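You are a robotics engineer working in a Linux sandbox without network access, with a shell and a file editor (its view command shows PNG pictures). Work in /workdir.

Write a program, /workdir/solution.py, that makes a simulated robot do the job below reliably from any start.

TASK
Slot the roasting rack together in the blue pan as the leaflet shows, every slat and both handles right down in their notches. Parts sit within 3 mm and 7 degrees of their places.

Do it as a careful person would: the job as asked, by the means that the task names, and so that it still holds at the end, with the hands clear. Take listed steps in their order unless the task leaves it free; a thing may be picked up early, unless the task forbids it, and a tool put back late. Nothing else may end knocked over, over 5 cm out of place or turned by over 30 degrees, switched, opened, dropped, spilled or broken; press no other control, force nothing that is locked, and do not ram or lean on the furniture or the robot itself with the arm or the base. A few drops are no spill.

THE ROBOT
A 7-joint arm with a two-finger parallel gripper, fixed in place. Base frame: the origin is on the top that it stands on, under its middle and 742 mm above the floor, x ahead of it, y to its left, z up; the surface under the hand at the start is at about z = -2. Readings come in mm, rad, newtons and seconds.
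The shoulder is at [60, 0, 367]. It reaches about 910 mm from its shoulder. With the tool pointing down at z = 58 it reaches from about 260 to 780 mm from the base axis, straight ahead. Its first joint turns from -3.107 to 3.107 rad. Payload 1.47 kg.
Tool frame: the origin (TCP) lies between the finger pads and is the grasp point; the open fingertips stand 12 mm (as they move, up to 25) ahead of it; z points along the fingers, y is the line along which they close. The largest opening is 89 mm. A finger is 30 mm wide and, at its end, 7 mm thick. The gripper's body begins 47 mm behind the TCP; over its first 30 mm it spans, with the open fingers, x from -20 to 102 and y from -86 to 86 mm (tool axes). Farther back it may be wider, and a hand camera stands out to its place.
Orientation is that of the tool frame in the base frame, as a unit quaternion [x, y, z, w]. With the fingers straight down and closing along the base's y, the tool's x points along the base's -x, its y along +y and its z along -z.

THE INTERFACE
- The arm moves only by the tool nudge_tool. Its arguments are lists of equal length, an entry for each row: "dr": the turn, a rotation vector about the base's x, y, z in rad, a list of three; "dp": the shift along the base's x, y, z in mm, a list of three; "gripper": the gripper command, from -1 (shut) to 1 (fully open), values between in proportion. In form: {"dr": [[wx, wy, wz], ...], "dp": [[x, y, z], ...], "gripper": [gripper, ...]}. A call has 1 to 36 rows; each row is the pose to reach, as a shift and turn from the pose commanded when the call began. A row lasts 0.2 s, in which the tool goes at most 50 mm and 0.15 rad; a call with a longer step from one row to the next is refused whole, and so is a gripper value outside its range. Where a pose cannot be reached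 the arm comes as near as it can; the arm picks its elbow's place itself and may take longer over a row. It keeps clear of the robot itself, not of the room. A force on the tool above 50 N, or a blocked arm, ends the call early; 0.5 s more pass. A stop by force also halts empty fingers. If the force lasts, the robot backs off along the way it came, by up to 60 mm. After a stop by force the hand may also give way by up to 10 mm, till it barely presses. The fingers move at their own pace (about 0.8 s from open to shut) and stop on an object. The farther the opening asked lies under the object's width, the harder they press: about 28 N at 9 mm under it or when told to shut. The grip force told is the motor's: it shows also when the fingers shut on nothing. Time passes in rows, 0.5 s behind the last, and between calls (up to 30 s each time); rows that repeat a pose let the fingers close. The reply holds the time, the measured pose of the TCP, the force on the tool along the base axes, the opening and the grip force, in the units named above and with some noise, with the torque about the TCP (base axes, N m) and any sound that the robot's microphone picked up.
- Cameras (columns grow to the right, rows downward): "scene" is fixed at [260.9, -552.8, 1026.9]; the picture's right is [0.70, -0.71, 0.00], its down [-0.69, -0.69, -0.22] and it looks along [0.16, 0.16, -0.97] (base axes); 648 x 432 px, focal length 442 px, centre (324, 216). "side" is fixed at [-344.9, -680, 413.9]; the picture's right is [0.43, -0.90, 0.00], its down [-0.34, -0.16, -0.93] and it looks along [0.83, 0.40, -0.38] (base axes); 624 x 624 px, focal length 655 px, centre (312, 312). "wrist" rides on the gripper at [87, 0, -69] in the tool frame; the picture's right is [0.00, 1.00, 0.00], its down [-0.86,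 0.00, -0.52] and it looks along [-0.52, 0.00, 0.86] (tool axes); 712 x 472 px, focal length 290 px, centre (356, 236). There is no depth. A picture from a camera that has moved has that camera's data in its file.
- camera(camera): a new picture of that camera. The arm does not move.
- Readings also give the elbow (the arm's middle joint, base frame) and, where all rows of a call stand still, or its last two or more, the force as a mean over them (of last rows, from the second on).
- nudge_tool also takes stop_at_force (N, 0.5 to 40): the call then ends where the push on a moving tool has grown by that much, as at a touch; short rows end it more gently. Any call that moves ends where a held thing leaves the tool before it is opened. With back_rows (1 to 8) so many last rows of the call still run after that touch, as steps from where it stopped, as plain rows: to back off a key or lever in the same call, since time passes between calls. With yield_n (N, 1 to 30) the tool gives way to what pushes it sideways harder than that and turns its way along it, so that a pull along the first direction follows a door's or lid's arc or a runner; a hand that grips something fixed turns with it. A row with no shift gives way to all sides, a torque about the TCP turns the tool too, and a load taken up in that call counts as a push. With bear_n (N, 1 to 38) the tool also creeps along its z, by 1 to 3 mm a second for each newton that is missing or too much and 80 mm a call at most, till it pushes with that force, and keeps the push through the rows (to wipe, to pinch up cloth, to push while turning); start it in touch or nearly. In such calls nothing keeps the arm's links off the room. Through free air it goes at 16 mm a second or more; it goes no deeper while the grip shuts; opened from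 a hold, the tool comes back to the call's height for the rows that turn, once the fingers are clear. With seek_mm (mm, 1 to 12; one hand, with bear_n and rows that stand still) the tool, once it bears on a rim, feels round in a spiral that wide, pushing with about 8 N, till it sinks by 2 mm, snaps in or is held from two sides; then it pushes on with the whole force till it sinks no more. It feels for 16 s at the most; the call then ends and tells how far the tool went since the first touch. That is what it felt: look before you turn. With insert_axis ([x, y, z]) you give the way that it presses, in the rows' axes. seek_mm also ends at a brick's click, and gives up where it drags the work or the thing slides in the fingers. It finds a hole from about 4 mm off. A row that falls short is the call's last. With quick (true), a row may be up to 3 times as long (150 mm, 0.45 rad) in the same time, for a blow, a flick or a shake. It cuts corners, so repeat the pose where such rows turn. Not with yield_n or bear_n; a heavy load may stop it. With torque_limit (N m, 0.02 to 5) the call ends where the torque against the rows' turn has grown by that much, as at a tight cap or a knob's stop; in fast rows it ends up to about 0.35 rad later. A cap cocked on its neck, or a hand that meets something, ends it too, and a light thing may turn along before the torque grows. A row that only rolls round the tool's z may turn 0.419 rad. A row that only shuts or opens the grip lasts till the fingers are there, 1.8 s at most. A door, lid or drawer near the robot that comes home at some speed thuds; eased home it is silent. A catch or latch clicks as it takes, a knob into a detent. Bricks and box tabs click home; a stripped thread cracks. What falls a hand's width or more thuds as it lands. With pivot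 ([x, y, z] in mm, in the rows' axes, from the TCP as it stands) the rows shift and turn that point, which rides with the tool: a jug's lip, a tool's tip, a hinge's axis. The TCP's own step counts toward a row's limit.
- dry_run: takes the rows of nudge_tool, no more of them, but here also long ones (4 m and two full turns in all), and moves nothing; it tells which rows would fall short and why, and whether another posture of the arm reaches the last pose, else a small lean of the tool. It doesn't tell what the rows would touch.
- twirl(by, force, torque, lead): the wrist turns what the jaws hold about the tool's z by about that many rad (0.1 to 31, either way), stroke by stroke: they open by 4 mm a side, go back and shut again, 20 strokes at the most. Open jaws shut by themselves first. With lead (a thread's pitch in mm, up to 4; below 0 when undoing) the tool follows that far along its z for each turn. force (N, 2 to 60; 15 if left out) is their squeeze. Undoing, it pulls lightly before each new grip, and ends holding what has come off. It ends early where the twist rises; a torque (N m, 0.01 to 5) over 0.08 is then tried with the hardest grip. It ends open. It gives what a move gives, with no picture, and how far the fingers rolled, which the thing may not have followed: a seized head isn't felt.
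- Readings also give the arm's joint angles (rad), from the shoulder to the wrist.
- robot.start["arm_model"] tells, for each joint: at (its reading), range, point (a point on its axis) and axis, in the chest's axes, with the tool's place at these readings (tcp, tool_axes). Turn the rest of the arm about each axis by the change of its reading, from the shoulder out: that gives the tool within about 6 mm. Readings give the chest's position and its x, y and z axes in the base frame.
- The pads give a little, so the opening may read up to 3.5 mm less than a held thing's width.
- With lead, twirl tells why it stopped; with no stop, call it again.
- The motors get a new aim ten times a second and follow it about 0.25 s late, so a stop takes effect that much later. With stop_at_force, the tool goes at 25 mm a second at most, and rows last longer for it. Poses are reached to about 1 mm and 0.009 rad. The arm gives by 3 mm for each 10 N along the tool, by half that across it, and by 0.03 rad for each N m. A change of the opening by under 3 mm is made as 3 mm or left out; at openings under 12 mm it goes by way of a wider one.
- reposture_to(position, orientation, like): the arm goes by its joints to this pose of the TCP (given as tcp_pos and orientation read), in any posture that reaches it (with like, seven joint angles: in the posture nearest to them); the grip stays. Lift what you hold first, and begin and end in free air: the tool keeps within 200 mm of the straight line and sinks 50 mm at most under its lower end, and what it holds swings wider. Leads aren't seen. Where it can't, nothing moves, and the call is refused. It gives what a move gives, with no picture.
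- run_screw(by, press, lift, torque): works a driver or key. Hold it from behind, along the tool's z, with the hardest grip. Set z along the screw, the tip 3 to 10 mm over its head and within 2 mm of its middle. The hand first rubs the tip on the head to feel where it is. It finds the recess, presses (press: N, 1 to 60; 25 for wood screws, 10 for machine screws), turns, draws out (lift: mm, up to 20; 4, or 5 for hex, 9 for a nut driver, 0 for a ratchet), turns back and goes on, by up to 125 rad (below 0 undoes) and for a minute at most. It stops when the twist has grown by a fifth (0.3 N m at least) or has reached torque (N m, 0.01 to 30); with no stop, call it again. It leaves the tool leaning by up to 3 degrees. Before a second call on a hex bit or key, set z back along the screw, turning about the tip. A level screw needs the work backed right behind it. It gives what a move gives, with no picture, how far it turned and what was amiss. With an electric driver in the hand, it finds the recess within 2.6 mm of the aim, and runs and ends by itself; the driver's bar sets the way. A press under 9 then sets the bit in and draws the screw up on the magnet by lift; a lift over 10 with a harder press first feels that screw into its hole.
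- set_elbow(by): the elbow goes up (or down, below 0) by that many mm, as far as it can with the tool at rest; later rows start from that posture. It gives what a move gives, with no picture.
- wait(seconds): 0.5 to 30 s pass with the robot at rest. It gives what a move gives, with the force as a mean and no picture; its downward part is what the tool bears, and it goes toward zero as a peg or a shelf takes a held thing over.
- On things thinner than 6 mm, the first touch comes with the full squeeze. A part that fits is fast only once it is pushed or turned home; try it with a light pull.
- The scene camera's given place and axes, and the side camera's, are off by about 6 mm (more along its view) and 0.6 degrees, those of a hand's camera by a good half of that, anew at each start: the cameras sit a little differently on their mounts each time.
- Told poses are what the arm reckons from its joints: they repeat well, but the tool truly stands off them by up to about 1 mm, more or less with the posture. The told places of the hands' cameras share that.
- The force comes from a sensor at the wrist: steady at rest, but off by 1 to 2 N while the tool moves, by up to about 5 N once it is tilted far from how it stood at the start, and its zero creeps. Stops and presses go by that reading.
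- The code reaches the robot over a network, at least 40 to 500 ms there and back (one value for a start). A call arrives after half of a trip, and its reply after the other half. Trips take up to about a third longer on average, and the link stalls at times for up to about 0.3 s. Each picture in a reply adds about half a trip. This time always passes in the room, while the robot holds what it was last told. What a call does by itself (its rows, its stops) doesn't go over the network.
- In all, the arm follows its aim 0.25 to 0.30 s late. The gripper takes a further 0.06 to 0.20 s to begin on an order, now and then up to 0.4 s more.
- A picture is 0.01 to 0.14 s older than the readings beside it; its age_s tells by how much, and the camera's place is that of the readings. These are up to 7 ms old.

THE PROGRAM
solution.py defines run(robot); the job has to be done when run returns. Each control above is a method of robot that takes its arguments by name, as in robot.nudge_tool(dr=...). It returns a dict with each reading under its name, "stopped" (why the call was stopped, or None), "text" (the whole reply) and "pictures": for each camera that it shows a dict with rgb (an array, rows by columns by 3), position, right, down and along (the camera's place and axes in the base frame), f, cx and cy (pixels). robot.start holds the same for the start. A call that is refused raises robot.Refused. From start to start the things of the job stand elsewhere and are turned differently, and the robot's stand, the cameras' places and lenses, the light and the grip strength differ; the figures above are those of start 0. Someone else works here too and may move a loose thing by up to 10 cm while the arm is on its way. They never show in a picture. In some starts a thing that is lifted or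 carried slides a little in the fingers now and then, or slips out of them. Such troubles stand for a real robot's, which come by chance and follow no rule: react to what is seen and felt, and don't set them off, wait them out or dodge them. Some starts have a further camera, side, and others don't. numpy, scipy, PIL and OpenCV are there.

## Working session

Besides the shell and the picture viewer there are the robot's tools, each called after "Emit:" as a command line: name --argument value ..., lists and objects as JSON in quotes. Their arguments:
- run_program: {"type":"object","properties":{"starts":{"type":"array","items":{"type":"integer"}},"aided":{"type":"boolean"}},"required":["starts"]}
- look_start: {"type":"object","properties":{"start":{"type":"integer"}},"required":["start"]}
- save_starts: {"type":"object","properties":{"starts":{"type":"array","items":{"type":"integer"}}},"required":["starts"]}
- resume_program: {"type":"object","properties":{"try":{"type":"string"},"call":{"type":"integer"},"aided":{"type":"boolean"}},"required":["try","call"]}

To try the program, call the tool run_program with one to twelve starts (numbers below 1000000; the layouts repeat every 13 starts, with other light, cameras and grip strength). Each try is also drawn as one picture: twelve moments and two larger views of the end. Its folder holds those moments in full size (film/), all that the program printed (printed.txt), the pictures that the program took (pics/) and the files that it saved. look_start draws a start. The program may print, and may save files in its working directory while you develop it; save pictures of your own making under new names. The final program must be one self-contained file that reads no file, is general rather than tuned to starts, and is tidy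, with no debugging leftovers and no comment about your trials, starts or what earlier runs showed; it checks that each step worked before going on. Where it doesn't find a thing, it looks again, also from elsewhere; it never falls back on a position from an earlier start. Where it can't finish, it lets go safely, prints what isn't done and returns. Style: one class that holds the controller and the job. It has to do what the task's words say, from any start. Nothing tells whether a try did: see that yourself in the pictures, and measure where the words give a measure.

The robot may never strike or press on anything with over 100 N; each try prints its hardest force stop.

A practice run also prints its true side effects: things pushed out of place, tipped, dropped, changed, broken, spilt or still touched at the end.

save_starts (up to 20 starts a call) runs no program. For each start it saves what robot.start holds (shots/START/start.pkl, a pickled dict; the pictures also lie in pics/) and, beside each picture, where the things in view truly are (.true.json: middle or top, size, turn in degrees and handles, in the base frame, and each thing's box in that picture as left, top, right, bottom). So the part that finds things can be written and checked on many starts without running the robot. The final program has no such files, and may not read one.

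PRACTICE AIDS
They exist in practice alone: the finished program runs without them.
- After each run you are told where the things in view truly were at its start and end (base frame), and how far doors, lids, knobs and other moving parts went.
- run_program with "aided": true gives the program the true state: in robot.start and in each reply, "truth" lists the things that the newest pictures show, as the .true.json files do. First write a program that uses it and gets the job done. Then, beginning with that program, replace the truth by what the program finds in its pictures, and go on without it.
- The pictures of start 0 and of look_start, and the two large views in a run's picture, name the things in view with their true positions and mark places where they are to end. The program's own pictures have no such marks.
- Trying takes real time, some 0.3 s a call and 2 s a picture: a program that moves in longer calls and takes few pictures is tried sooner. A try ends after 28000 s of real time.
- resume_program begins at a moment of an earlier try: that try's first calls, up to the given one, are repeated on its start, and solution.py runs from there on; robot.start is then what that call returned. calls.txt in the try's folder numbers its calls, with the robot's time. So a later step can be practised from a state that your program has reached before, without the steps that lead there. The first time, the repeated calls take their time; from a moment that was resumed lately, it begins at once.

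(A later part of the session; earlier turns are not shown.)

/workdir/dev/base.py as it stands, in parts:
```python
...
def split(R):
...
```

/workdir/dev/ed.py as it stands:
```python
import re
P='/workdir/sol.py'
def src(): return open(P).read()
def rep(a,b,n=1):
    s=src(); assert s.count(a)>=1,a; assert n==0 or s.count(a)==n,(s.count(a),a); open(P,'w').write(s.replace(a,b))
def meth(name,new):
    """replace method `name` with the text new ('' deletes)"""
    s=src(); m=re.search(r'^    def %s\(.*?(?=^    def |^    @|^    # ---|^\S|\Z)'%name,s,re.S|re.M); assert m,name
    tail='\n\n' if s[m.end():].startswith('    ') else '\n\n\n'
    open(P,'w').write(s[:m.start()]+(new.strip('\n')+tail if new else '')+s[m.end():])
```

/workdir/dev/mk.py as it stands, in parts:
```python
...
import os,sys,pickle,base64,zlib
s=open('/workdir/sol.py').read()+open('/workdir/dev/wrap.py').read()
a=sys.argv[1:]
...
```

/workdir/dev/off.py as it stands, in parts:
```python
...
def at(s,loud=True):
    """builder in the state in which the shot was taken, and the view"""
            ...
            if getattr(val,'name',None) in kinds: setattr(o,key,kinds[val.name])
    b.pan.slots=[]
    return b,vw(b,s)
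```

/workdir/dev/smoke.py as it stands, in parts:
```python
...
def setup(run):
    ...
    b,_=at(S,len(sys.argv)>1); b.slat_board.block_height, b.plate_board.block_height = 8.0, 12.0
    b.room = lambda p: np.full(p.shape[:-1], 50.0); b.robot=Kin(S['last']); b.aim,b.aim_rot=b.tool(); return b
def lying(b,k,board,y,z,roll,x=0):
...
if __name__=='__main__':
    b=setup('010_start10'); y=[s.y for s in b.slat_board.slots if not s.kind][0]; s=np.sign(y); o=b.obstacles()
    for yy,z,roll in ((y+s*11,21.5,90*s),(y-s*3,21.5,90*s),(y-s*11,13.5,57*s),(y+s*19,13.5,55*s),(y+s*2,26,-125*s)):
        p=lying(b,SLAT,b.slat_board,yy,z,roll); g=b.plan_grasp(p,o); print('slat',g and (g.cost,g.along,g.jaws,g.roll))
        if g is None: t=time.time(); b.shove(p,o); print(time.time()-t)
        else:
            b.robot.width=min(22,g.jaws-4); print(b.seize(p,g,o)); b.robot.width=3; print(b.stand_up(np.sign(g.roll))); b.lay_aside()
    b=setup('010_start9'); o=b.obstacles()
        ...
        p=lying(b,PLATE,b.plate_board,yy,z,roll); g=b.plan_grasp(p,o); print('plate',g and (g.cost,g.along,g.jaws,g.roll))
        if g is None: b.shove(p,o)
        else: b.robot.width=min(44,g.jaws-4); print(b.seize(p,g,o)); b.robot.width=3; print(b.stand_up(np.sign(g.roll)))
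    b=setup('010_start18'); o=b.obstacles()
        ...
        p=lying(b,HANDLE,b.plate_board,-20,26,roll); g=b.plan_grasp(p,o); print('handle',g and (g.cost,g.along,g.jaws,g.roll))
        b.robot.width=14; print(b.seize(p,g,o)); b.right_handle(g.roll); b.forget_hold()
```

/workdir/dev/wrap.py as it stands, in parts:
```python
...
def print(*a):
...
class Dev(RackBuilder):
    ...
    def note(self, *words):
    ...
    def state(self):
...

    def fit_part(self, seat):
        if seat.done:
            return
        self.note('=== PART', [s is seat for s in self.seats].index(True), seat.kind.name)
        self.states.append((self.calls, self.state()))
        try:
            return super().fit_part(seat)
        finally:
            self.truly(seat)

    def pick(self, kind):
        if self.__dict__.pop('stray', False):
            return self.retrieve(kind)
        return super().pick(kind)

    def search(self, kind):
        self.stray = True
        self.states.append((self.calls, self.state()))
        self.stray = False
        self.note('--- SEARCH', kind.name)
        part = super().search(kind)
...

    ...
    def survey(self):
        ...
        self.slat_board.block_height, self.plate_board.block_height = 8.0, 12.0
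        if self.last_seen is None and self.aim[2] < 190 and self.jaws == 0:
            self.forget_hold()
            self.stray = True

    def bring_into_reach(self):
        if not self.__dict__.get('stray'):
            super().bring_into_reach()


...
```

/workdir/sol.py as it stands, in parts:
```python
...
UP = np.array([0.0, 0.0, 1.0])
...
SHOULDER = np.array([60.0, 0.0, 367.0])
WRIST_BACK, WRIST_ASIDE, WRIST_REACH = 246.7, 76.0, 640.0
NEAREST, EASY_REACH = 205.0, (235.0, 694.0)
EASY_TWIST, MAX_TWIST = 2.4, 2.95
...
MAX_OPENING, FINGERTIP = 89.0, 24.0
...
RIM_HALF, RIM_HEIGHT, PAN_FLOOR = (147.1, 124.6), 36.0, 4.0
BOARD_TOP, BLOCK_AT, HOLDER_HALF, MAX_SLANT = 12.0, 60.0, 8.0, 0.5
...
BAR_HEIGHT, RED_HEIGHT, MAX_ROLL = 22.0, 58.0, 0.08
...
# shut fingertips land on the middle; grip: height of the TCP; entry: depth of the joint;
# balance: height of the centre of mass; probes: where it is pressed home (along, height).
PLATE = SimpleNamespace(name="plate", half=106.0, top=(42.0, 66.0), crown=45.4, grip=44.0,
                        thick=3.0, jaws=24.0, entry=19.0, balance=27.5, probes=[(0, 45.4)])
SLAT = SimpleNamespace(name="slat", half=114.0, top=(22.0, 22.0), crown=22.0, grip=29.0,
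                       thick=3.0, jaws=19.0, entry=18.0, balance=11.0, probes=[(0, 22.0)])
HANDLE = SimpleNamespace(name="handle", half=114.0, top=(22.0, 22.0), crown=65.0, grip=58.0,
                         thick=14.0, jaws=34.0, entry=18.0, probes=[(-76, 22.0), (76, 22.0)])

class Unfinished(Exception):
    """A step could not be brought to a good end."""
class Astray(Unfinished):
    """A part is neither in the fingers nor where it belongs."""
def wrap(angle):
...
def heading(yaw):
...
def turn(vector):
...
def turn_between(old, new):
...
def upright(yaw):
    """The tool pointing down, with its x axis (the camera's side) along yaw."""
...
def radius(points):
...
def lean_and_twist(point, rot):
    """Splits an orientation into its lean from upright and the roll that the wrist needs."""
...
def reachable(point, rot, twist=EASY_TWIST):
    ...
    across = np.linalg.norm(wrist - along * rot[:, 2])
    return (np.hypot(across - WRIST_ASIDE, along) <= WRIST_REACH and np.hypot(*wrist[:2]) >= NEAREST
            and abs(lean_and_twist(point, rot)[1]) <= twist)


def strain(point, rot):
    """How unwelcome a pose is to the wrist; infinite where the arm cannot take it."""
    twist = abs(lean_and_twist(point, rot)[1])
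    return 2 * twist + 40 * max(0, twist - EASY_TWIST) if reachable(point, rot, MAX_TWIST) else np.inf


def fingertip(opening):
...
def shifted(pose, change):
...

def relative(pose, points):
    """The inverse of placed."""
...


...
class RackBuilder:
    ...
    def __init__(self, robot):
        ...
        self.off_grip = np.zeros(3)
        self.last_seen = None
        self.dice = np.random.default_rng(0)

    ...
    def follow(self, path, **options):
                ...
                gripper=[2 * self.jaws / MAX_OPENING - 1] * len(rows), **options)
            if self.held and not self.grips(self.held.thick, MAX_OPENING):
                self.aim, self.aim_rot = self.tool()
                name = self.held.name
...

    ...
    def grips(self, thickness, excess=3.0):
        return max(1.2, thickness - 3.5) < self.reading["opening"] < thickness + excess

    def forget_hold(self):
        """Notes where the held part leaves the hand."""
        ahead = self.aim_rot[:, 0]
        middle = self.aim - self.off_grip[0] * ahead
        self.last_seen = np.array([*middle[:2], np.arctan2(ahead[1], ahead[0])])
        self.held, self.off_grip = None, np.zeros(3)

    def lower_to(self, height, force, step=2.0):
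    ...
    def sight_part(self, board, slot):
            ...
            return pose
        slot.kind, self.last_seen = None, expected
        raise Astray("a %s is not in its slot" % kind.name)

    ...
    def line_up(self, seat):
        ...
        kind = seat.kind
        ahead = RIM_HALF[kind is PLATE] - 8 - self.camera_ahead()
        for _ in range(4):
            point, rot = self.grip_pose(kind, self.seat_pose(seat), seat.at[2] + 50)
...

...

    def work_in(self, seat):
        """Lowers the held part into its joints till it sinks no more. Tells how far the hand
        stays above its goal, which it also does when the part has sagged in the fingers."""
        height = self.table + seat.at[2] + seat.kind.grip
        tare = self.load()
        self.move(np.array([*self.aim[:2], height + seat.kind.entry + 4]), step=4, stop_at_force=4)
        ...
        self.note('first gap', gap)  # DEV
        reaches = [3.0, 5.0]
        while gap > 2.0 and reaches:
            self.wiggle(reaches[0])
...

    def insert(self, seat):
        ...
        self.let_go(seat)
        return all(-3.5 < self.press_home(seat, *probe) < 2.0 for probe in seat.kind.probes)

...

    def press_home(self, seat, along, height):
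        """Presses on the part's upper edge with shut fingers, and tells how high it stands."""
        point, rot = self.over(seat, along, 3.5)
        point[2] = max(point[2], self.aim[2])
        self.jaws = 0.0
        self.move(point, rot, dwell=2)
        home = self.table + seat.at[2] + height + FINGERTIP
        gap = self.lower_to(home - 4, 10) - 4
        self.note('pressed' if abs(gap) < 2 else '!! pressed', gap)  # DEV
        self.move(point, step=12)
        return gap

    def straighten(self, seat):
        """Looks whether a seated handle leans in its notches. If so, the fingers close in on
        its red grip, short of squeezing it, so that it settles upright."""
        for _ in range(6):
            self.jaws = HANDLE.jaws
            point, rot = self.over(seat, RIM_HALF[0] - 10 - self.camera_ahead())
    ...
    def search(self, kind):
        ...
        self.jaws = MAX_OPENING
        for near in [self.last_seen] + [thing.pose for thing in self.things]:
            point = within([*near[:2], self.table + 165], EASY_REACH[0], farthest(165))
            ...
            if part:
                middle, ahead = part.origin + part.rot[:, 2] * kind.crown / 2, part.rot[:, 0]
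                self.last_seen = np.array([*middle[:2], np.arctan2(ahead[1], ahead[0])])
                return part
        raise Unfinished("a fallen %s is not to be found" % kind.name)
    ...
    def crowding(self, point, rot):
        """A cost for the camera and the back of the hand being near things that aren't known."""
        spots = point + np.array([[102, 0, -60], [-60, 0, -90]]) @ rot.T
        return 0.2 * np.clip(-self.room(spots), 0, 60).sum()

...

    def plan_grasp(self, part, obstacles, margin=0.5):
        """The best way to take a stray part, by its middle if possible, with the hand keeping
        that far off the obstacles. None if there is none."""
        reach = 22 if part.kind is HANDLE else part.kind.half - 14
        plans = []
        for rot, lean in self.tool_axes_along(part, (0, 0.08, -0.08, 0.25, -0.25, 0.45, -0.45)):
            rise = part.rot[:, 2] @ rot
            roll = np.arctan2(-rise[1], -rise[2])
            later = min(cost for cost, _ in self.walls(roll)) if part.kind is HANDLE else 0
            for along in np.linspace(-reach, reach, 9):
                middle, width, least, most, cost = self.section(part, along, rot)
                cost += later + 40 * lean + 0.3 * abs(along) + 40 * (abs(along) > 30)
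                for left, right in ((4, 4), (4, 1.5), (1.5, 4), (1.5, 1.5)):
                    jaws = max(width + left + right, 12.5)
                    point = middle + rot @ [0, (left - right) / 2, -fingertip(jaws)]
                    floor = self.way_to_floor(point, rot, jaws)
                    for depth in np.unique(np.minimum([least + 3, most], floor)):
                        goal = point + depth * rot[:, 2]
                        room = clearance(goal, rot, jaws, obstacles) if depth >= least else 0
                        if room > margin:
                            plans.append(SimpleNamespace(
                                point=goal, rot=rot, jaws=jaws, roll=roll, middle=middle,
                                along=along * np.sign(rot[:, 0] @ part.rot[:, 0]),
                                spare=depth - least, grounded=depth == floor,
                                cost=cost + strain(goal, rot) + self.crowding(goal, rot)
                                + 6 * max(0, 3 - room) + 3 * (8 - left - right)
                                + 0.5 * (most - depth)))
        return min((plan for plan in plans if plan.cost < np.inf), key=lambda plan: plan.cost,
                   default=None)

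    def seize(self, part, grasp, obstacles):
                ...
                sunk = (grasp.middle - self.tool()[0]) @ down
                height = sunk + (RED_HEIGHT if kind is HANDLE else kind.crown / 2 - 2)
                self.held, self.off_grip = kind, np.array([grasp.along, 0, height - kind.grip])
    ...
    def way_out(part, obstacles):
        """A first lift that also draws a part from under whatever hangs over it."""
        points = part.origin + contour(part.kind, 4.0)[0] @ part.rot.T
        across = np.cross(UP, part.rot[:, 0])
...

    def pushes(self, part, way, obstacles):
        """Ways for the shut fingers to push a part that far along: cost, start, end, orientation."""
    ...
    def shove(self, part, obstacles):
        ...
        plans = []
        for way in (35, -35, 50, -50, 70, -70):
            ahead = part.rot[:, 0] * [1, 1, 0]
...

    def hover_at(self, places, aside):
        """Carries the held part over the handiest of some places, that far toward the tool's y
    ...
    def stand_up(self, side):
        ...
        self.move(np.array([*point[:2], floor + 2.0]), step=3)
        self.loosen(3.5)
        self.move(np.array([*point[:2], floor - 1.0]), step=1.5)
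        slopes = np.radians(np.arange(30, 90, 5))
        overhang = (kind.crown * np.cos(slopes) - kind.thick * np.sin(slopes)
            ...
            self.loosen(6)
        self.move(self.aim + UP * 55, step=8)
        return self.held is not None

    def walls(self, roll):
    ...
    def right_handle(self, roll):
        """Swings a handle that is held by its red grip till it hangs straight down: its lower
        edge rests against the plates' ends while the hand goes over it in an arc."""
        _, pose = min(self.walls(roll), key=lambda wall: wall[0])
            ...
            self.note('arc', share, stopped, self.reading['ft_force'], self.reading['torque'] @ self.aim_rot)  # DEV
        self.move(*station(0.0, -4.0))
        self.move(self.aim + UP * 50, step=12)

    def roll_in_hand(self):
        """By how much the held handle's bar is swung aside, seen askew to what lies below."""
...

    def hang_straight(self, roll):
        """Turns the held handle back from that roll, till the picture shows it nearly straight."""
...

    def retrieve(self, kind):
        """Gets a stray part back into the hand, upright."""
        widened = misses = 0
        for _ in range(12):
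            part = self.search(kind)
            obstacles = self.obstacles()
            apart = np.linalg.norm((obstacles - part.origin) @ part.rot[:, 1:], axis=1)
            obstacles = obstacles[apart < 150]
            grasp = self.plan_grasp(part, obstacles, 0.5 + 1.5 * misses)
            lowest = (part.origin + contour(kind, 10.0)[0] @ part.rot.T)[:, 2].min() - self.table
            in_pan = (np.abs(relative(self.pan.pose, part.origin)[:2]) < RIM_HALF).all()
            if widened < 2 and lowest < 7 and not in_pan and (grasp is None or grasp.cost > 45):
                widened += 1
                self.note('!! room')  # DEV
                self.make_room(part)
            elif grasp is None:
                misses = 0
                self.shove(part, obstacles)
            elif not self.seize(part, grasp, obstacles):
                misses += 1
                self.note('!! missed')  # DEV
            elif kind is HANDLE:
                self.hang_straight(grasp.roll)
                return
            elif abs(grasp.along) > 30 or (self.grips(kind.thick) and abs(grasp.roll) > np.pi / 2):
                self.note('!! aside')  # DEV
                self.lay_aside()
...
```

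```bash
cd /workdir && for k in plate slat handle; do echo -n "$k: "; for r in runs/010* runs/016* runs/020*; do awk -v k=$k '/=== PART/{on=($6==k); s=0} /SEARCH/{s=1} on&&!s&&/first gap/{printf "%.1f ",$5}' $r/log.txt; done; echo; done
cat > dev/p.py <<'E'
from ed import *
# --- parts
rep('''# balance: height of the centre of mass; probes: where it is pressed home (along, height).
''','''# balance: height of the centre of mass; span: how far off its middle it can be taken;
# probes: where it is pressed home (along, height).
''')
rep('''thick=3.0, jaws=24.0, entry=19.0, balance=27.5, probes=[(0, 45.4)])''',
'''thick=3.0, jaws=24.0, entry=19.0, balance=27.5, span=12.0,
                        probes=[(0, 45.4)])''')
rep('''thick=3.0, jaws=19.0, entry=18.0, balance=11.0, probes=[(0, 22.0)])''',
'''thick=3.0, jaws=19.0, entry=18.0, balance=11.0, span=100.0,
                       probes=[(0, 22.0)])''')
rep('''thick=14.0, jaws=34.0, entry=18.0, probes=[(-76, 22.0), (76, 22.0)])''',
'''thick=14.0, jaws=34.0, entry=18.0, span=22.0,
                         probes=[(-76, 22.0), (76, 22.0)])''')
rep('''    return (np.hypot(across - WRIST_ASIDE, along) <= WRIST_REACH and np.hypot(*wrist[:2]) >= NEAREST
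            and abs(lean_and_twist(point, rot)[1]) <= twist)''',
'''    return (np.hypot(across - WRIST_ASIDE, along) <= WRIST_REACH
            and min(np.hypot(*wrist[:2]), radius(point)) >= NEAREST
            and abs(lean_and_twist(point, rot)[1]) <= twist)''')
rep('''    twist = abs(lean_and_twist(point, rot)[1])
    return 2 * twist + 40 * max(0, twist - EASY_TWIST) if reachable(point, rot, MAX_TWIST) else np.inf''',
'''    if not reachable(point, rot, MAX_TWIST):
        return np.inf
    twist = abs(lean_and_twist(point, rot)[1])
    return 2 * twist + 40 * max(0, twist - EASY_TWIST)''')
# --- loose parts
rep('''        self.last_seen = None
''','''        self.loose = []
''')
rep('''            if self.held and not self.grips(self.held.thick, MAX_OPENING):
''','''            if self.held and ("left the tool" in (self.reading["stopped"] or "")
                              or not self.grips(self.held.thick, MAX_OPENING)):
''')
rep('max(1.2, thickness - 3.5)','max(1.8, thickness - 3.5)')
meth('forget_hold','''
    def forget_hold(self):
        """Notes where the held part leaves the hand."""
        ahead = self.aim_rot[:, 0]
        self.loose[-1] = pose_along(self.aim - self.off_grip[0] * ahead, ahead)
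        self.held, self.off_grip = None, np.zeros(3)
''')
rep('''def relative(pose, points):''','''def pose_along(point, ahead):
    return np.array([point[0], point[1], np.arctan2(ahead[1], ahead[0])])


def relative(pose, points):''')
rep('''        slot.kind, self.last_seen = None, expected
        raise''','''        self.vacate(slot, expected)
        raise''')
meth('pick','''
    def board_of(self, kind):
        return self.slat_board if kind is SLAT else self.plate_board

    def vacate(self, slot, pose):
        """A part counts as loose from leaving its slot till it is seated."""
        slot.kind = None
        self.loose.append(pose)

    def pick(self, kind):
        """Lifts that part of a kind out of its board which stands nearest to the pan."""
        board = self.board_of(kind)
        toward = np.sign(relative(board.pose, self.pan.pose)[1])
        slot = max((slot for slot in board.slots if slot.kind is kind),
                   key=lambda slot: toward * slot.y)
        for _ in range(4):
            pose = self.sight_part(board, slot)
            self.vacate(slot, pose)
            if self.take(kind, pose, BOARD_TOP):
                return
            slot.kind = kind
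            self.loose.pop()
        self.vacate(slot, pose)
        raise Astray("a %s is not where the fingers shut" % kind.name)
''')
rep('''        ahead = RIM_HALF[kind is PLATE] - 8 - self.camera_ahead()
''','''        ahead = RIM_HALF[kind is PLATE] - 8 - self.camera_ahead() - self.off_grip[0]
''')
rep('''    def work_in(self, seat):''','''    def feel_for_notches(self, height, highest):
        """Sets a handle down at places side by side till it sinks into the plates' notches, for
        rubbing would only swing it aside. Tells how far the hand stays above that height."""
        across = self.aim_rot[:, 1]
        middle, inward = self.aim, across * np.sign((self.pan.pose - self.aim)[:2] @ across[:2])
        for shift in 2.4 * np.array([1, -1, 0, 2, 3, -2, -3]):
            clear = height + max(highest, HANDLE.entry) + 14
            self.move(np.array([*self.aim[:2], clear]), step=10)
            self.move(np.array([*(middle + shift * inward)[:2], clear]))
            gap = self.lower_to(height - 6, 6) - 6
            self.note('!! peck', shift, gap)  # DEV
            if -4.5 < gap < max(highest - 5, HANDLE.entry - 4):
                return gap
            highest = max(highest, gap)
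        self.move(self.aim + UP * 50, step=10)
        self.lay_aside()
        raise Astray("a handle missed its notches")

    def work_in(self, seat):''')
rep('''        height = self.table + seat.at[2] + seat.kind.grip
''','''        height = self.table + seat.at[2] + seat.kind.grip + self.off_grip[2]
''')
rep('''        reaches = [3.0, 5.0]
''','''        if seat.kind is HANDLE and not -2.2 < gap < HANDLE.entry - 4:
            gap = self.feel_for_notches(height, gap)
        reaches = [3.0, 5.0]
''')
rep('''        return all(-3.5 < self.press_home(seat, *probe) < 2.0 for probe in seat.kind.probes)''',
'''        return all(self.press_home(seat, *probe) for probe in seat.kind.probes)''')
meth('press_home','''
    def press_home(self, seat, along, height):
        """Presses on the part's upper edge with one fingertip, or with the other if that finds
        nothing. True if the edge is as low as it should be."""
        home = self.table + seat.at[2] + height + FINGERTIP
        self.jaws = 0.0
        for aside in (3.5, -3.5):
            point, rot = self.over(seat, along, aside)
            point[2] = max(point[2], self.aim[2])
            self.move(point, rot, dwell=2)
            gap = self.lower_to(home - 4, 10) - 4
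            self.note('pressed' if abs(gap) < 2 else '!! pressed', gap)  # DEV
            self.move(point, step=12)
            if gap > -3.0:
                return gap < 2.0
        return False
''')
meth('fit_part','''
    def fit_part(self, seat):
        """Brings a part into its seat, and fetches it again wherever else it ends up."""
        for _ in range(8):
            try:
                if self.loose:
                    self.retrieve(seat.kind)
                else:
                    self.pick(seat.kind)
                seat.done = self.insert(seat)
            except Astray as trouble:
                self.note('!! slipped', seat.kind.name)  # DEV
                print("Looking for it: %s." % trouble)
            if seat.done:
                self.loose.pop()
                return
        raise Unfinished("a %s does not go into its place" % seat.kind.name)
''')
rep('for near in [self.last_seen] + [','for near in self.loose[::-1] + [')
rep('''                middle, ahead = part.origin + part.rot[:, 2] * kind.crown / 2, part.rot[:, 0]
                self.last_seen = np.array([*middle[:2], np.arctan2(ahead[1], ahead[0])])
''','''                middle = part.origin + part.rot[:, 2] * kind.crown / 2
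                self.loose[-1] = pose_along(middle, part.rot[:, 0])
''')
meth('obstacles','''
    def obstacles(self, part=None):
        """Points on the pan's rim, the boards' edges, the holders and the standing parts; with
        a part, only those near the line that it lies along."""
        points = [self.world(self.pan.pose, outline(np.subtract(RIM_HALF, inset), 80)[0]
                             + UP * RIM_HEIGHT) for inset in (0, 5)]
        points += [self.world(board.pose, outline(board.half, 70)[0] + UP * (BOARD_TOP - 3.6))
                   for board in self.things[1:]]
        points += [self.world(pose, skin(kind, 4.0)[0] + UP * foot)
                   for kind, pose, foot in self.standing_parts()]
        for holder in self.holders():
            tops = grid(np.outer((-1, 1), np.linspace(*holder.span, 4)).ravel(),
                        np.linspace(-HOLDER_HALF, HOLDER_HALF, 4), holder.floor + holder.height)
            points.append(self.world(holder.pose, tops.reshape(-1, 3)))
        points = np.vstack(points)
        if part is None:
            return points
        return points[np.linalg.norm((points - part.origin) @ part.rot[:, 1:], axis=1) < 150]
''')
meth('plan_grasp','''
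    def plan_grasp(self, part, obstacles, margin=0.5):
        """The best way to take a stray part, by its middle if possible, with the hand keeping
        that far off the obstacles. None if there is none."""
        kind, plans = part.kind, []
        leeways = [(4, 4), (4, 1.5), (1.5, 4), (1.5, 1.5)] + [(8, 8)] * (kind is HANDLE)
        for rot, lean in self.tool_axes_along(part, (0, 0.08, -0.08, 0.25, -0.25, 0.45, -0.45)):
            rise = part.rot[:, 2] @ rot
            roll = np.arctan2(-rise[1], -rise[2])
            later = min(cost for cost, _ in self.walls(roll)) if kind is HANDLE else 0
            for along, (left, right) in product(np.linspace(-kind.span, kind.span, 9), leeways):
                middle, width, least, most, cost = self.section(part, along, rot)
                cost += later + 40 * lean + 0.3 * abs(along) + 40 * (abs(along) > 30)
                cost += np.interp(left + right, (3, 8, 16), (15, 0, -4))
                jaws = max(width + left + right, 12.5)
                point = middle + rot @ [0, (left - right) / 2, -fingertip(jaws)]
                floor = self.way_to_floor(point, rot, jaws)
                for depth in np.unique(np.minimum([least + 3, (least + most) / 2, most], floor)):
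                    goal, spare = point + depth * rot[:, 2], depth - least
                    room = clearance(goal, rot, jaws, obstacles) if spare >= 0 else 0
                    if room > margin:
                        plans.append(SimpleNamespace(
                            point=goal, rot=rot, jaws=jaws, roll=roll, middle=middle,
                            along=along * np.sign(rot[:, 0] @ part.rot[:, 0]),
                            spare=spare, grounded=depth == floor,
                            cost=cost + strain(goal, rot) + self.crowding(goal, rot)
                            + 6 * max(0, 3 - room) + 12 * max(0, 2 - spare) + (most - depth) / 2))
        return min((plan for plan in plans if plan.cost < np.inf), key=lambda plan: plan.cost,
                   default=None)
''')
rep('''(RED_HEIGHT if kind is HANDLE else kind.crown / 2 - 2)''','''(RED_HEIGHT if kind is HANDLE else kind.crown / 2) - 2''')
rep('''        """A first lift that also draws a part from under whatever hangs over it."""
''','''        """A first lift that also draws a lying part from under whatever hangs over it."""
        if abs(part.rot[2, 2]) > 0.95:
            return UP * 12
''')
rep('''    def pushes(self, part, way, obstacles):''','''    def take_neighbour(self, part):
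        """Takes, in place of a stray part, one of its kind that stands in the way."""
        kind, board = part.kind, self.board_of(part.kind)
        stray = part.origin + skin(kind, 4.0)[0] @ part.rot.T
        for slot in board.slots:
            pose = shifted(board.pose, [0, slot.y, 0])
            if slot.kind is not kind or np.abs(relative(pose, stray)[:, 1]).min() > 20:
                continue
            self.vacate(slot, pose)
            other = SimpleNamespace(kind=kind, origin=self.world(pose, UP * BOARD_TOP),
                                    rot=turn(UP * pose[2]))
            obstacles = np.vstack([self.obstacles(other), stray])
            grasp = self.plan_grasp(other, obstacles)
            self.note('!! neighbour', grasp and grasp.cost)  # DEV
            if grasp and abs(grasp.along) <= 30 and self.seize(other, grasp, obstacles):
                return grasp
            slot.kind = kind
            self.loose.pop()
        return None

    def pushes(self, part, way, obstacles):''')
rep('for way in (35, -35, 50, -50, 70, -70):','for way in (35, -35, 50, -50, 70, -70, 90, -90):')
meth('hover_at','''
    def hover_at(self, places, aside, alongs=(0, 10, -10, 24, -24)):
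        """Carries the held part over the handiest of some places, that far toward the tool's y
        from its middle. Tells the place and where the tool is with its fingertips on the floor."""
        opening = self.reading["opening"] + 6
        obstacles, plans = self.obstacles(), []
        for place, flip, along in product(places, (0, np.pi), alongs):
            pose = place.pose + [0, 0, flip]
            point = self.world(pose, [self.off_grip[0] + along, -aside,
                                      place.floor + fingertip(opening)])
            rot = upright(pose[2])
            room = min(clearance(point + share * aside * rot[:, 1], rot, opening, obstacles)
                       for share in (0, -1))
            tips = point + grid([0], (-opening / 2, opening / 2), fingertip(opening))[0] @ rot.T
            swing = np.linalg.norm(turn_between(self.aim_rot, rot))
            way = np.linalg.norm((point - self.aim)[:2])
            cost = (strain(point, rot) + 0.1 * way + 3 * swing + abs(along)
                    + 25 * max(0, 3 - room) + 12 * self.height_over_floor(tips).max())
            plans.append((cost, place, point, rot, way + 150 * swing > 110))
        cost, place, point, rot, far = min(plans, key=lambda plan: plan[0], default=[np.inf] * 5)
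        if cost == np.inf:
            raise Unfinished("there is no place to lay a fallen %s down" % self.held.name)
        self.note('place', point, cost)  # DEV
        self.travel(np.array([*point[:2], max(self.aim[2], point[2] + 45)]), rot,
                    (far or self.held is not SLAT) * (self.headroom() + 45))
        return place, point
''')
meth('lay_aside','''
    def lay_aside(self, roll=0.0):
        """Lays the held part on its side, where there is room to take it afresh. One end of a
        handle's red grip goes on a block, so that the fingers can reach well past it."""
        kind, topple = self.held, False
        if kind is HANDLE and abs(roll) > 0.5:
            _, point = self.hover_at(self.lanes(kind), -25 * np.sign(roll), (29, -29))
        elif self.grips(kind.thick):
            _, point = self.hover_at(self.lanes(kind), -kind.top[1] / 2 - 1.5)
            topple = True
        else:
            _, point = self.hover_at([holder for holder in self.holders() if holder.empty], 0.0)
        self.lower_to(point[2] - 3, 4)
        self.loosen(6)
        if topple:
            self.move(np.array([*self.aim[:2], max(self.aim[2], point[2] + 0.6 * kind.crown)]))
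            self.move(self.aim + 11 * self.aim_rot[:, 1], step=4, stop_at_force=10)
        self.move(self.aim + UP * 60, step=12)
''')
rep('''        self.loosen(3.5)
        self.move(np.array([*point[:2], floor - 1.0]), step=1.5)
''','''        self.move(np.array([*point[:2], floor - 1.5]), step=2)
        self.loosen(3.5)
''')
rep('''        self.move(self.aim + UP * 55, step=8)
        return self.held is not None
''','''        self.move(self.aim + UP * 55, step=8)
''')
rep('''edge rests against the plates' ends while the hand goes over it in an arc."""''',
'''edge rests against the plates' ends while the hand goes over it in an arc. The red grip
        rolls toward the fingertips on the way."""''')
rep('''        self.move(*station(0.0, -4.0))
''','''        self.move(*station(0.0, -4.0))
        self.off_grip[2] += 4 * abs(roll)
''')
meth('roll_in_hand','')
meth('hang_straight','''
    def set_upright(self, grasp):
        """Gets a part that was seized upright in the hand, or lays it down for a better hold."""
        kind, roll = self.held, grasp.roll
        if kind is not HANDLE:
            if abs(grasp.along) > 30 or (self.grips(kind.thick) and abs(roll) > np.pi / 2):
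                self.note('!! aside')  # DEV
                self.lay_aside()
            elif not self.grips(kind.thick):
                self.stand_up(np.sign(roll))
        elif abs(roll) <= MAX_ROLL:
            self.off_grip[1] = (RED_HEIGHT - 8) * np.sin(roll)
        elif abs(roll) < min(1.9, (FINGERTIP - self.off_grip[2] - 5.5) / 7):
            self.right_handle(roll)
        else:
            self.note('!! prop')  # DEV
            self.lay_aside(roll)

    def on_table(self, part):
        points = part.origin + contour(part.kind, 10.0)[0] @ part.rot.T
        in_pan = (np.abs(relative(self.pan.pose, part.origin)[:2]) < RIM_HALF).all()
        return points[:, 2].min() < self.table + 7 and not in_pan
''')
meth('retrieve','''
    def retrieve(self, kind):
        """Gets a stray part back into the hand, upright."""
        widened = misses = 0
        for _ in range(14):
            part = self.search(kind)
            obstacles = self.obstacles(part)
            grasp = self.plan_grasp(part, obstacles, 0.5 + 1.5 * misses) if misses < 3 else None
            if widened < 2 and self.on_table(part) and (misses or not grasp or grasp.cost > 42):
                widened, misses = widened + 1, 0
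                self.note('!! room')  # DEV
                self.make_room(part)
            elif not grasp:
                grasp, misses = self.take_neighbour(part), 0
                if not grasp:
                    self.shove(part, obstacles)
            elif not self.seize(part, grasp, obstacles):
                misses += 1
                self.note('!! missed')  # DEV
            if self.held:
                self.set_upright(grasp)
                misses = 0
            if self.held:
                return
        raise Unfinished("a fallen %s could not be picked up" % kind.name)
''')
E
cd dev && python3 p.py && cd .. && python3 - <<'E'
import re
s=open('dev/wrap.py').read()
s=s.replace('''    def pick(self, kind):
        if self.__dict__.pop('stray', False):
            return self.retrieve(kind)
        return super().pick(kind)

''','')
s=s.replace('''        self.stray = True
        self.states.append((self.calls, self.state()))
        self.stray = False
''','''        self.states.append((self.calls, self.state()))
''')
s=s.replace('''        if self.last_seen is None and self.aim[2] < 190 and self.jaws == 0:
            self.forget_hold()
            self.stray = True
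''','''        if self.__dict__.pop('stray', False):
            self.loose = [self.last_seen]
''')
s=s.replace("if not self.__dict__.get('stray'):","if not self.loose:")
open('dev/wrap.py','w').write(s)
s=open('dev/off.py').read()
s=s.replace("    b.pan.slots=[]\n","    b.pan.slots=[]\n    if b.loose: b.last_seen=b.loose[-1]\n    elif getattr(b,'last_seen',None) is not None: b.loose=[b.last_seen]\n")
open('dev/off.py','w').write(s)
s=open('dev/smoke.py').read()
s=s.replace("b.aim,b.aim_rot=b.tool(); return b","b.aim,b.aim_rot=b.tool(); b.loose=[b.pan.pose]; return b")
s=s.replace("if g is None: b.shove(p,o)\n","if g is None: b.robot.width=3; print('nb',b.take_neighbour(p)); b.held=None; b.plate_board.slots[3].kind=PLATE\n")
s=s.replace("b.right_handle(g.roll); b.forget_hold()","b.set_upright(g); print(b.held); b.forget_hold()")
open('dev/smoke.py','w').write(s)
E
python3 dev/smoke.py 2>&1 | cut -c1-250
```

```text
plate: 5.5 0.2 0.3 -0.4 0.6 0.2 9.2 -0.4 5.2 4.9 -0.1 -0.3 0.1 -0.4 9.5 3.2 -0.3 -0.9 0.4 0.4 9.5 -0.7 0.3 -0.3 -0.2 0.6 0.3 -0.3 0.5 0.3 -0.1 -0.3 -0.4 0.1 -0.2 -0.5 10.0 -0.3 0.9 0.1 0.0 9.8 0.5 
slat: 0.2 -0.0 0.2 -0.2 2.9 0.1 -0.3 0.6 -0.4 0.2 0.4 0.1 0.4 -0.1 -0.3 -0.4 0.1 -0.7 -0.3 0.1 14.0 1.2 -0.9 -0.5 2.3 0.3 -1.0 4.3 -0.6 -0.3 -0.3 2.8 2.0 1.1 1.7 -0.2 -0.3 0.4 -0.2 0.1 -0.5 2.0 1.9 -0.3 -0.6 -0.0 0.5 0.2 -0.8 2.1 -0.6 -0.2 -0.1 -0.1 0.0 -0.7 0.7 0.1 -0.6 -0.2 -0.6 0.1 0.0 0.5 -0.7 -0.0 -0.4 0.1 -0.2 -0.9 0.6 -0.3 -0.4 -0.5 -0.3 -0.7 0.2 0.2 -0.1 -0.2 0.5 -0.1 -0.1 -0.3 0.1 -0.3 0.1 -0.4 -0.6 -0.1 0.3 -0.8 -0.2 0.8 -0.1 -0.3 -0.4 -0.0 0.4 0.2 0.4 0.1 0.3 2.1 4.4 -0.3 2.8 1.6 0.1 0.6 1.8 -0.8 -0.7 1.1 -0.4 -0.4 -0.3 
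handle: 0.7 0.3 0.6 -0.2 0.4 0.2 -3.3 0.3 0.6 -2.3 -0.1 0.1 0.6 -0.0 3.3 1.0 1.2 -0.3 0.4 0.5 0.2 -0.5 0.2 0.5 0.1 0.6 -0.0 0.1 -0.2 
slat (np.float64(22.221061013710774), np.float64(-0.0), np.float64(27.499999999999996), np.float64(-1.5707963267948963))
True
None
slat None
Traceback (most recent call last):
  File "/workdir/dev/smoke.py", line 22, in <module>
    if g is None: t=time.time(); b.shove(p,o); print(time.time()-t)
                                 ~~~~~~~^^^^^
  File "/workdir/sol.py", line 1583, in shove
    raise Unfinished("the fingers cannot get at a fallen %s" % part.kind.name)
sol.Unfinished: the fingers cannot get at a fallen slat
```

```bash
cd /workdir && cat > dev/t.py <<'E'
from smoke import *
b=setup('010_start10'); y=[s.y for s in b.slat_board.slots if not s.kind][0]; s=np.sign(y); o=b.obstacles()
print([(x.y,bool(x.kind)) for x in b.slat_board.slots])
p=lying(b,SLAT,b.slat_board,y-s*3,21.5,90*s)
print(relative(b.slat_board.pose,p.origin+p.rot[:,2]*22), radius(p.origin))
for way in (35,-35,50,-50,70,-70):
    m=SimpleNamespace(kind=p.kind,origin=p.origin+way*p.rot[:,0],rot=p.rot); g=b.plan_grasp(m,o)
    print(way,radius(m.origin+np.sign(way)*100*p.rot[:,0]),g and (g.cost,g.along),min(c for c,*_ in b.pushes(p,way,o)))
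E
python3 dev/t.py
```

```text
[(-93.0, False), (-62.0, True), (-31.0, True), (0.0, True), (31.0, True), (62.0, True), (93.0, True)]
[  0.  -68.   21.4] 326.4317908614532
35 198.34707327792054 None 3.5751791702782665
-35 458.50176301963575 (np.float64(81.50381974124271), np.float64(100.0)) inf
50 184.72438950265342 None 22.96691806086768
-50 473.2782776474143 (np.float64(81.49419214459954), np.float64(100.0)) inf
70 166.9285821623817 None 81.56538525962495
-70 493.0012947521416 (np.float64(73.99733332879757), np.float64(75.0)) inf
```

```bash
cd /workdir && grep -E "unwind|STOP" runs/020_start14/log.txt | tail -4 | cut -c1-220; dev/lg 020_start14 | tail -12; cat > dev/e9.py <<'E'
def ENTRY(d):
    out=[]
    for brg in (-1.3,0.0,1.2):
        p0=SHOULDER*[1,1,0]+heading(brg)*330+UP*330
        d.travel(p0,upright(brg),330); d.unwind(p0,upright(brg))
        for tw in (0,1.2,2.3):
            for pitch in (0,0.3,0.45):
                rot=turn(np.cross(UP,heading(brg))*pitch)@upright(brg-tw)
                rs=list(range(250,110,-10))
                pts=[SHOULDER*[1,1,0]+heading(brg)*r+UP*40 for r in [300]+rs]
                r=d.robot.dry_run(dp=[(p-d.aim).tolist() for p in pts],dr=[turn_between(d.aim_rot,rot).tolist()]*len(pts),gripper=[-1]*len(pts))
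                out.append('%s %s %s %s %s'%(brg,tw,pitch,[k for k in r],r['text']))
    open('dry.txt','w').write('\n'.join(out))
E
python3 dev/mk.py dev/e9.py
```

```text
 193  508.8 unwind [0.60 -0.61 -0.33 3.00 -0.28 0.74 -1.97] 6.19
 207  551.8 unwind [0.60 -0.61 -0.33 3.00 -0.27 0.75 -1.98] 6.16
 221  594.8 unwind [0.60 -0.61 -0.33 3.00 -0.27 0.74 -1.97] 6.10
 236  643.9 unwind [-0.62 0.73 -0.74 1.50 0.53 1.11 -1.42] 5.91
244 slid 2.80 [-1.80 8.20 4.90] [0.21 0.01 -0.02] [1.12 -0.71 -1.50]
245 relaxed [-0.20 -0.70 0] [1.12 -0.61 0.50]
251 slide pan [295.2 -418.8 37.6] [291.4 -499.7 37.6] [[0 0 0] -1.13] 4
255 hold 2.80 [-0.60 -0.40 0.20]
257 slid 2.80 [0.80 2.20 -1.80] [0.08 0.02 -0.14] [-0.42 -0.44 -4.40]
258 relaxed [1.30 -2.40 -2.50] [-0.62 -0.24 -2.80]
264 slide plate board [362.1 92 49.6] [354 43.6 49.6] [[0 0 0] 0.47] 3
270 slide plate board [362.1 92 49.6] [354 43.6 49.6] [[0 0 0] 0.47] 3
274 hold 2.80 [-0.30 -0.80 -0.20]
276 slid 3.20 [1.10 8.40 5.60] [0.37 0.01 -0.08] [1.70 0.41 -1]
277 relaxed [-0.70 -1.30 -0.30] [1.30 1.61 -0.60]
281 === REARRANGE
```

Emit:
run_program --starts '[2]' --aided true

```text
start 2: the program ran to its end; ended at 15 s after 33 calls; force stops 0; side effects: none; picture: runs/021_start2/film.png
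truly, at the start (base frame, mm): blue roasting pan middle [325.0, -334.0, 18.0], turned 76.0 degrees; notched plate middle [336.0, -2.0, 45.0], turned 179.0 degrees; notched plate middle [337.0, 48.0, 45.0], turned 179.0 degrees; red lifting handle middle [334.0, -102.0, 44.0], turned 179.0 degrees; steel slat middle [267.0, -740.0, 23.0], turned 175.0 degrees; steel slat middle [269.0, -709.0, 23.0], turned 175.0 degrees; steel slat middle [272.0, -678.0, 23.0], turned 175.0 degrees; steel slat middle [275.0, -647.0, 23.0], turned 175.0 degrees; steel slat middle [278.0, -616.0, 23.0], turned 175.0 degrees; steel slat middle [281.0, -585.0, 23.0], turned 175.0 degrees; steel slat middle [283.0, -555.0, 23.0], turned 175.0 degrees; red lifting handle middle [335.0, -52.0, 44.0], turned 179.0 degrees; rack leaflet middle [-23.0, -361.0, 132.0], turned 93.0 degrees; slat board middle [275.0, -647.0, 10.0], turned 85.0 degrees
truly, at the end (base frame, mm): blue roasting pan middle [325.0, -334.0, 18.0], turned 76.0 degrees; notched plate middle [336.0, -2.0, 45.0], turned 179.0 degrees; notched plate middle [337.0, 48.0, 45.0], turned 179.0 degrees; red lifting handle middle [334.0, -102.0, 44.0], turned 179.0 degrees; steel slat middle [267.0, -740.0, 23.0], turned 175.0 degrees; steel slat middle [269.0, -709.0, 23.0], turned 175.0 degrees; steel slat middle [272.0, -678.0, 23.0], turned 175.0 degrees; steel slat middle [275.0, -647.0, 23.0], turned 175.0 degrees; steel slat middle [278.0, -616.0, 23.0], turned 175.0 degrees; steel slat middle [281.0, -585.0, 23.0], turned 175.0 degrees; steel slat middle [283.0, -555.0, 23.0], turned 175.0 degrees; red lifting handle middle [335.0, -52.0, 44.0], turned 179.0 degrees; blue napkin middle [341.0, 266.0, 19.0], its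 own corners [[296.0, 164.0, 0.0], [252.0, 281.0, 1.0], [436.0, 338.0, 1.0], [358.0, 274.0, 44.0]], 24% lying open
calls 33 clock 14.6 cpu 0 |
```

```bash
cd /workdir && head -2 runs/021_start2/dry.txt | cut -c1-900; python3 - <<'E'
import re
for l in open('/workdir/runs/021_start2/dry.txt').read().split('\n'):
    if re.match(r'-?\d\.\d ',l): print(l[:14], re.sub(r'\[.*?\]','',l[14:])[:110])
E
```

```text
-1.3 0 0 ['stopped', 'text', 'would fall short', 'truth', 'pictures'] would fall short: row 11, 12, 13, 14, 15 (row 11: the arm would meet the robot's body; short by 7.0 mm and 0.0 rad; no clear posture reaches the last pose from here)
-1.3 0 0.3 ['stopped', 'text', 'would fall short', 'truth', 'pictures'] would fall short: row 13, 14, 15 (row 13: the arm would meet the robot's body; short by 10.0 mm and 0.0 rad; no clear posture reaches the last pose from here)
-1.3 0 0 ['sto pped', 'text', 'would fall short', 'truth', 'pictures'] would fall short: row 11, 12, 13, 14, 15 (row 11: the 
-1.3 0 0.3 ['s topped', 'text', 'would fall short', 'truth', 'pictures'] would fall short: row 13, 14, 15 (row 13: the arm wo
-1.3 0 0.45 [' stopped', 'text', 'would fall short', 'truth', 'pictures'] would fall short: row 14, 15 (row 14: the arm would
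-1.3 1.2 0 ['s topped', 'text', 'would fall short', 'truth', 'pictures'] would fall short: row 7, 8, 9, 10, 11, 12, 13, 14, 1
-1.3 1.2 0.3 [ 'stopped', 'text', 'would fall short', 'truth', 'pictures'] would fall short: row 9, 10, 11, 12, 13, 14, 15 (r
-1.3 1.2 0.45   would fall short: row 10, 11, 12, 13, 14, 15 (row 10: the arm would meet the robot's body; short by 12.0 mm a
-1.3 2.3 0 ['s topped', 'text', 'would fall short', 'truth', 'pictures'] would fall short: row 7, 8, 9, 10, 11, 12, 13, 14, 1
-1.3 2.3 0.3 [ 'stopped', 'text', 'would fall short', 'truth', 'pictures'] would fall short: row 9, 10, 11, 12, 13, 14, 15 (r
-1.3 2.3 0.45   would fall short: row 9, 10, 11, 12, 13, 14, 15 (row 9: the arm would meet the robot's body; short by 6.0 mm 
0.0 0 0 ['stop ped', 'text', 'would fall short', 'truth', 'pictures'] would fall short: row 14, 15 (row 14: the arm would mee
0.0 0 0.3 ['st opped', 'text', 'every row is in reach', 'truth', 'pictures'] every row is in reach
0.0 0 0.45 ['s topped', 'text', 'every row is in reach', 'truth', 'pictures'] every row is in reach
0.0 1.2 0 ['st opped', 'text', 'would fall short', 'truth', 'pictures'] would fall short: row 12, 13, 14, 15 (row 12: the arm
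0.0 1.2 0.3 [' stopped', 'text', 'would fall short', 'truth', 'pictures'] would fall short: row 14, 15 (row 14: the arm would
0.0 1.2 0.45 [ 'stopped', 'text', 'would fall short', 'truth', 'pictures'] would fall short: row 15 (row 15: the arm would me
0.0 2.3 0 ['st opped', 'text', 'would fall short', 'truth', 'pictures'] would fall short: row 13, 14, 15 (row 13: the arm wou
0.0 2.3 0.3 [' stopped', 'text', 'would fall short', 'truth', 'pictures'] would fall short: row 15 (row 15: the arm would mee
0.0 2.3 0.45 [ 'stopped', 'text', 'every row is in reach', 'truth', 'pictures'] every row is in reach
1.2 0 0 ['stop ped', 'text', 'would fall short', 'truth', 'pictures'] would fall short: row 3, 4, 5, 6, 7, 8, 9, 10, 11, 12, 
1.2 0 0.3 ['st opped', 'text', 'would fall short', 'truth', 'pictures'] would fall short: row 4, 5, 6, 7, 8, 9, 10, 11, 12, 1
1.2 0 0.45 ['s topped', 'text', 'would fall short', 'truth', 'pictures'] would fall short: row 5, 6, 7, 8, 9, 10, 11, 12, 13,
1.2 1.2 0 ['st opped', 'text', 'would fall short', 'truth', 'pictures'] would fall short: row 2, 3, 4, 5, 6, 7, 8, 9, 10, 11,
1.2 1.2 0.3 [' stopped', 'text', 'would fall short', 'truth', 'pictures'] would fall short: row 3, 4, 5, 6, 7, 8, 9, 10, 11, 
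1.2 1.2 0.45 [ 'stopped', 'text', 'would fall short', 'truth', 'pictures'] would fall short: row 3, 4, 5, 6, 7, 8, 9, 10, 11,
1.2 2.3 0 ['st opped', 'text', 'would fall short', 'truth', 'pictures'] would fall short: row 2, 3, 4, 5, 6, 7, 8, 9, 10, 11,
1.2 2.3 0.3 [' stopped', 'text', 'would fall short', 'truth', 'pictures'] would fall short: row 2, 3, 4, 5, 6, 7, 8, 9, 10, 1
1.2 2.3 0.45 [ 'stopped', 'text', 'would fall short', 'truth', 'pictures'] would fall short: row 2, 3, 4, 5, 6, 7, 8, 9, 10, 
```

```bash
cd /workdir && dev/lg 020_start14 180 200; python3 - <<'E'
import pickle,numpy as np
T=pickle.load(open('/workdir/runs/020_start14/truths.pkl','rb'))
for t in T:
    if 190<=t[0]<=196: print(t[:3])
s=pickle.load(open('/workdir/shots/0/start.pkl','rb'))
print(s['arm_model'])
E
sed -n '190,197p' runs/020_start14/calls.txt | cut -c1-260
```

```text
187 outlined 1.08
187 TRUE part err [-0.41 0.10 0.84] yaw -0.15 tilt 67.7 68 z 36.2
187 seize [203 106.1 23.4] [-14.8 0.15 0] 61.5 92 -53.3 2.71 108
191 down [-0.51 0.03 -27.7] [-0.40 -0.20 -0.20]
192 !! missed
192 --- SEARCH plate
193 unwind [0.60 -0.61 -0.33 3 -0.28 0.74 -1.97] 6.19
(190, [203.4, 115.3, 57.7], [0.134, 0.983, -0.128, 0.016])
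(191, [203.6, 113.1, 50.3], [0.134, 0.983, -0.128, 0.016])
(192, [202.8, 131.3, 118.0], [0.134, 0.983, -0.128, 0.016])
(193, [289.1, 80.2, 188.7], [0.311, 0.951, 0.001, 0.002])
(194, [289.1, 73.0, 158.0], [0.311, 0.951, 0.0, 0.001])
(196, [289.7, 73.0, 158.7], [0.867, 0.498, -0.001, 0.0])
{'at': [1.49086, -0.80599, -1.17269, 2.26701, -0.75206, 1.33867, -2.46318], 'range': [[-3.05433, 3.05433], [-2.02458, 2.05949], [-3.05433, 3.05433], [-0.05236, 3.15905], [-3.05433, 3.05433], [-1.65806, 3.10669], [-3.05433, 3.05433]], 'point': [[60.0, 0.0, 0.0], [60.0, 0.0, 0.0], [43.1, -210.7, 202.9], [92.5, -200.6, 217.6], [395.6, -24.7, 194.1], [395.6, -24.7, 194.1], [454.8, 23.0, 97.2]], 'axis': [[0.0, 0.0, 1.0], [-0.9968, 0.0798, 0.0], [-0.0576, -0.7193, 0.6923], [-0.3355, 0.6671, 0.6651], [0.7584, 0.6101, -0.2293], [-0.6267, 0.7792, 0.0003], [0.0004, 0.0007, -1.0]], 'slides': [False, False, False, False, False, False, False], 'tcp': [454.9, 23.1, -52.6], 'tool_axes': [[-1.0, 0.0011, -0.0004], [0.0011, 1.0, 0.0007], [0.0004, 0.0007, -1.0]]}
190 503.9 s nudge_tool
191 505.3 s nudge_tool
192 506.9 s nudge_tool
193 508.8 s nudge_tool
194 509.7 s reposture_to
195 509.8 s camera
196 513.1 s nudge_tool
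197 513.2 s camera
```

```bash
cd /workdir && cat > dev/p.py <<'E'
from ed import *
rep('''            and min(np.hypot(*wrist[:2]), radius(point)) >= NEAREST
            and abs(lean_and_twist(point, rot)[1]) <= twist)''','''            and np.hypot(*wrist[:2]) >= NEAREST and abs(lean_and_twist(point, rot)[1]) <= twist)''')
rep('''        """A cost for the camera and the back of the hand being near things that aren't known."""
        spots = point + np.array([[102, 0, -60], [-60, 0, -90]]) @ rot.T
        return 0.2 * np.clip(-self.room(spots), 0, 60).sum()''','''        """A cost for the bulk of the hand being over things that aren't known."""
        bulges = np.array([[102, 0, -60], [-75, 0, -90], [0, 80, -70], [0, -80, -70]])
        return 0.2 * np.clip(-self.room(point + bulges @ rot.T), 0, 60).max()''')
E
cd dev && python3 p.py && cd .. && python3 dev/smoke.py 2>&1 | sed 's/np.float64//g' | cut -c1-200
sed -i 's/^CHANCE = .*/CHANCE = dict(plate=0.6, slat=0.1, handle=0.9)/; s/^SEED = .*/SEED = 1/; s/^FAR = .*/FAR = 0.15/' dev/drop.py; python3 dev/mk.py dev/drop.py
```

```text
slat ((22.221061013710774), (-0.0), (27.499999999999996), (-1.5707963267948963))
True
None
slat None
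3.582719564437866
slat None
2.9218251705169678
slat ((20.725417545540086), (-0.0), (26.56388884149084), (-0.9599310885968814))
True
None
slat ((46.20736062755667), (-0.0), (26.56388884149084), (2.181661564992912))
True
None
plate None
nb None
plate ((15.986570952026879), (0.0), (53.39622641509435), (-1.5707963267948963))
True
None
plate ((15.98663465524812), (0.0), (53.39622641509435), (1.5707963267948963))
True
None
plate None
nb None
handle ((38.62458255101377), (-0.0), 30.0, (1.7104226669544431))
True
None
handle ((36.529271638418294), (0.0), 30.0, (1.7104226669544431))
True
None
```

```bash
cd /workdir && cat > dev/p.py <<'E'
from ed import *
rep('''                point = middle + rot @ [0, (left - right) / 2, -fingertip(jaws)]
''','''                aside = np.sign(left - right) * ((jaws - width) / 2 - min(left, right))
                point = middle + rot @ [0, aside, -fingertip(jaws)]
''')
E
cd dev && python3 p.py && cd .. && python3 dev/smoke.py 2>&1 | sed 's/np.float64//g' | grep -A1 "plate None" | cut -c1-100;  python3 dev/mk.py dev/drop.py
```

```text
plate None
nb None
--
plate None
nb namespace(point=array([201.052, 689.122,  69.027]), rot=array([[ 0.988, -0.153,  0.   ],
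```

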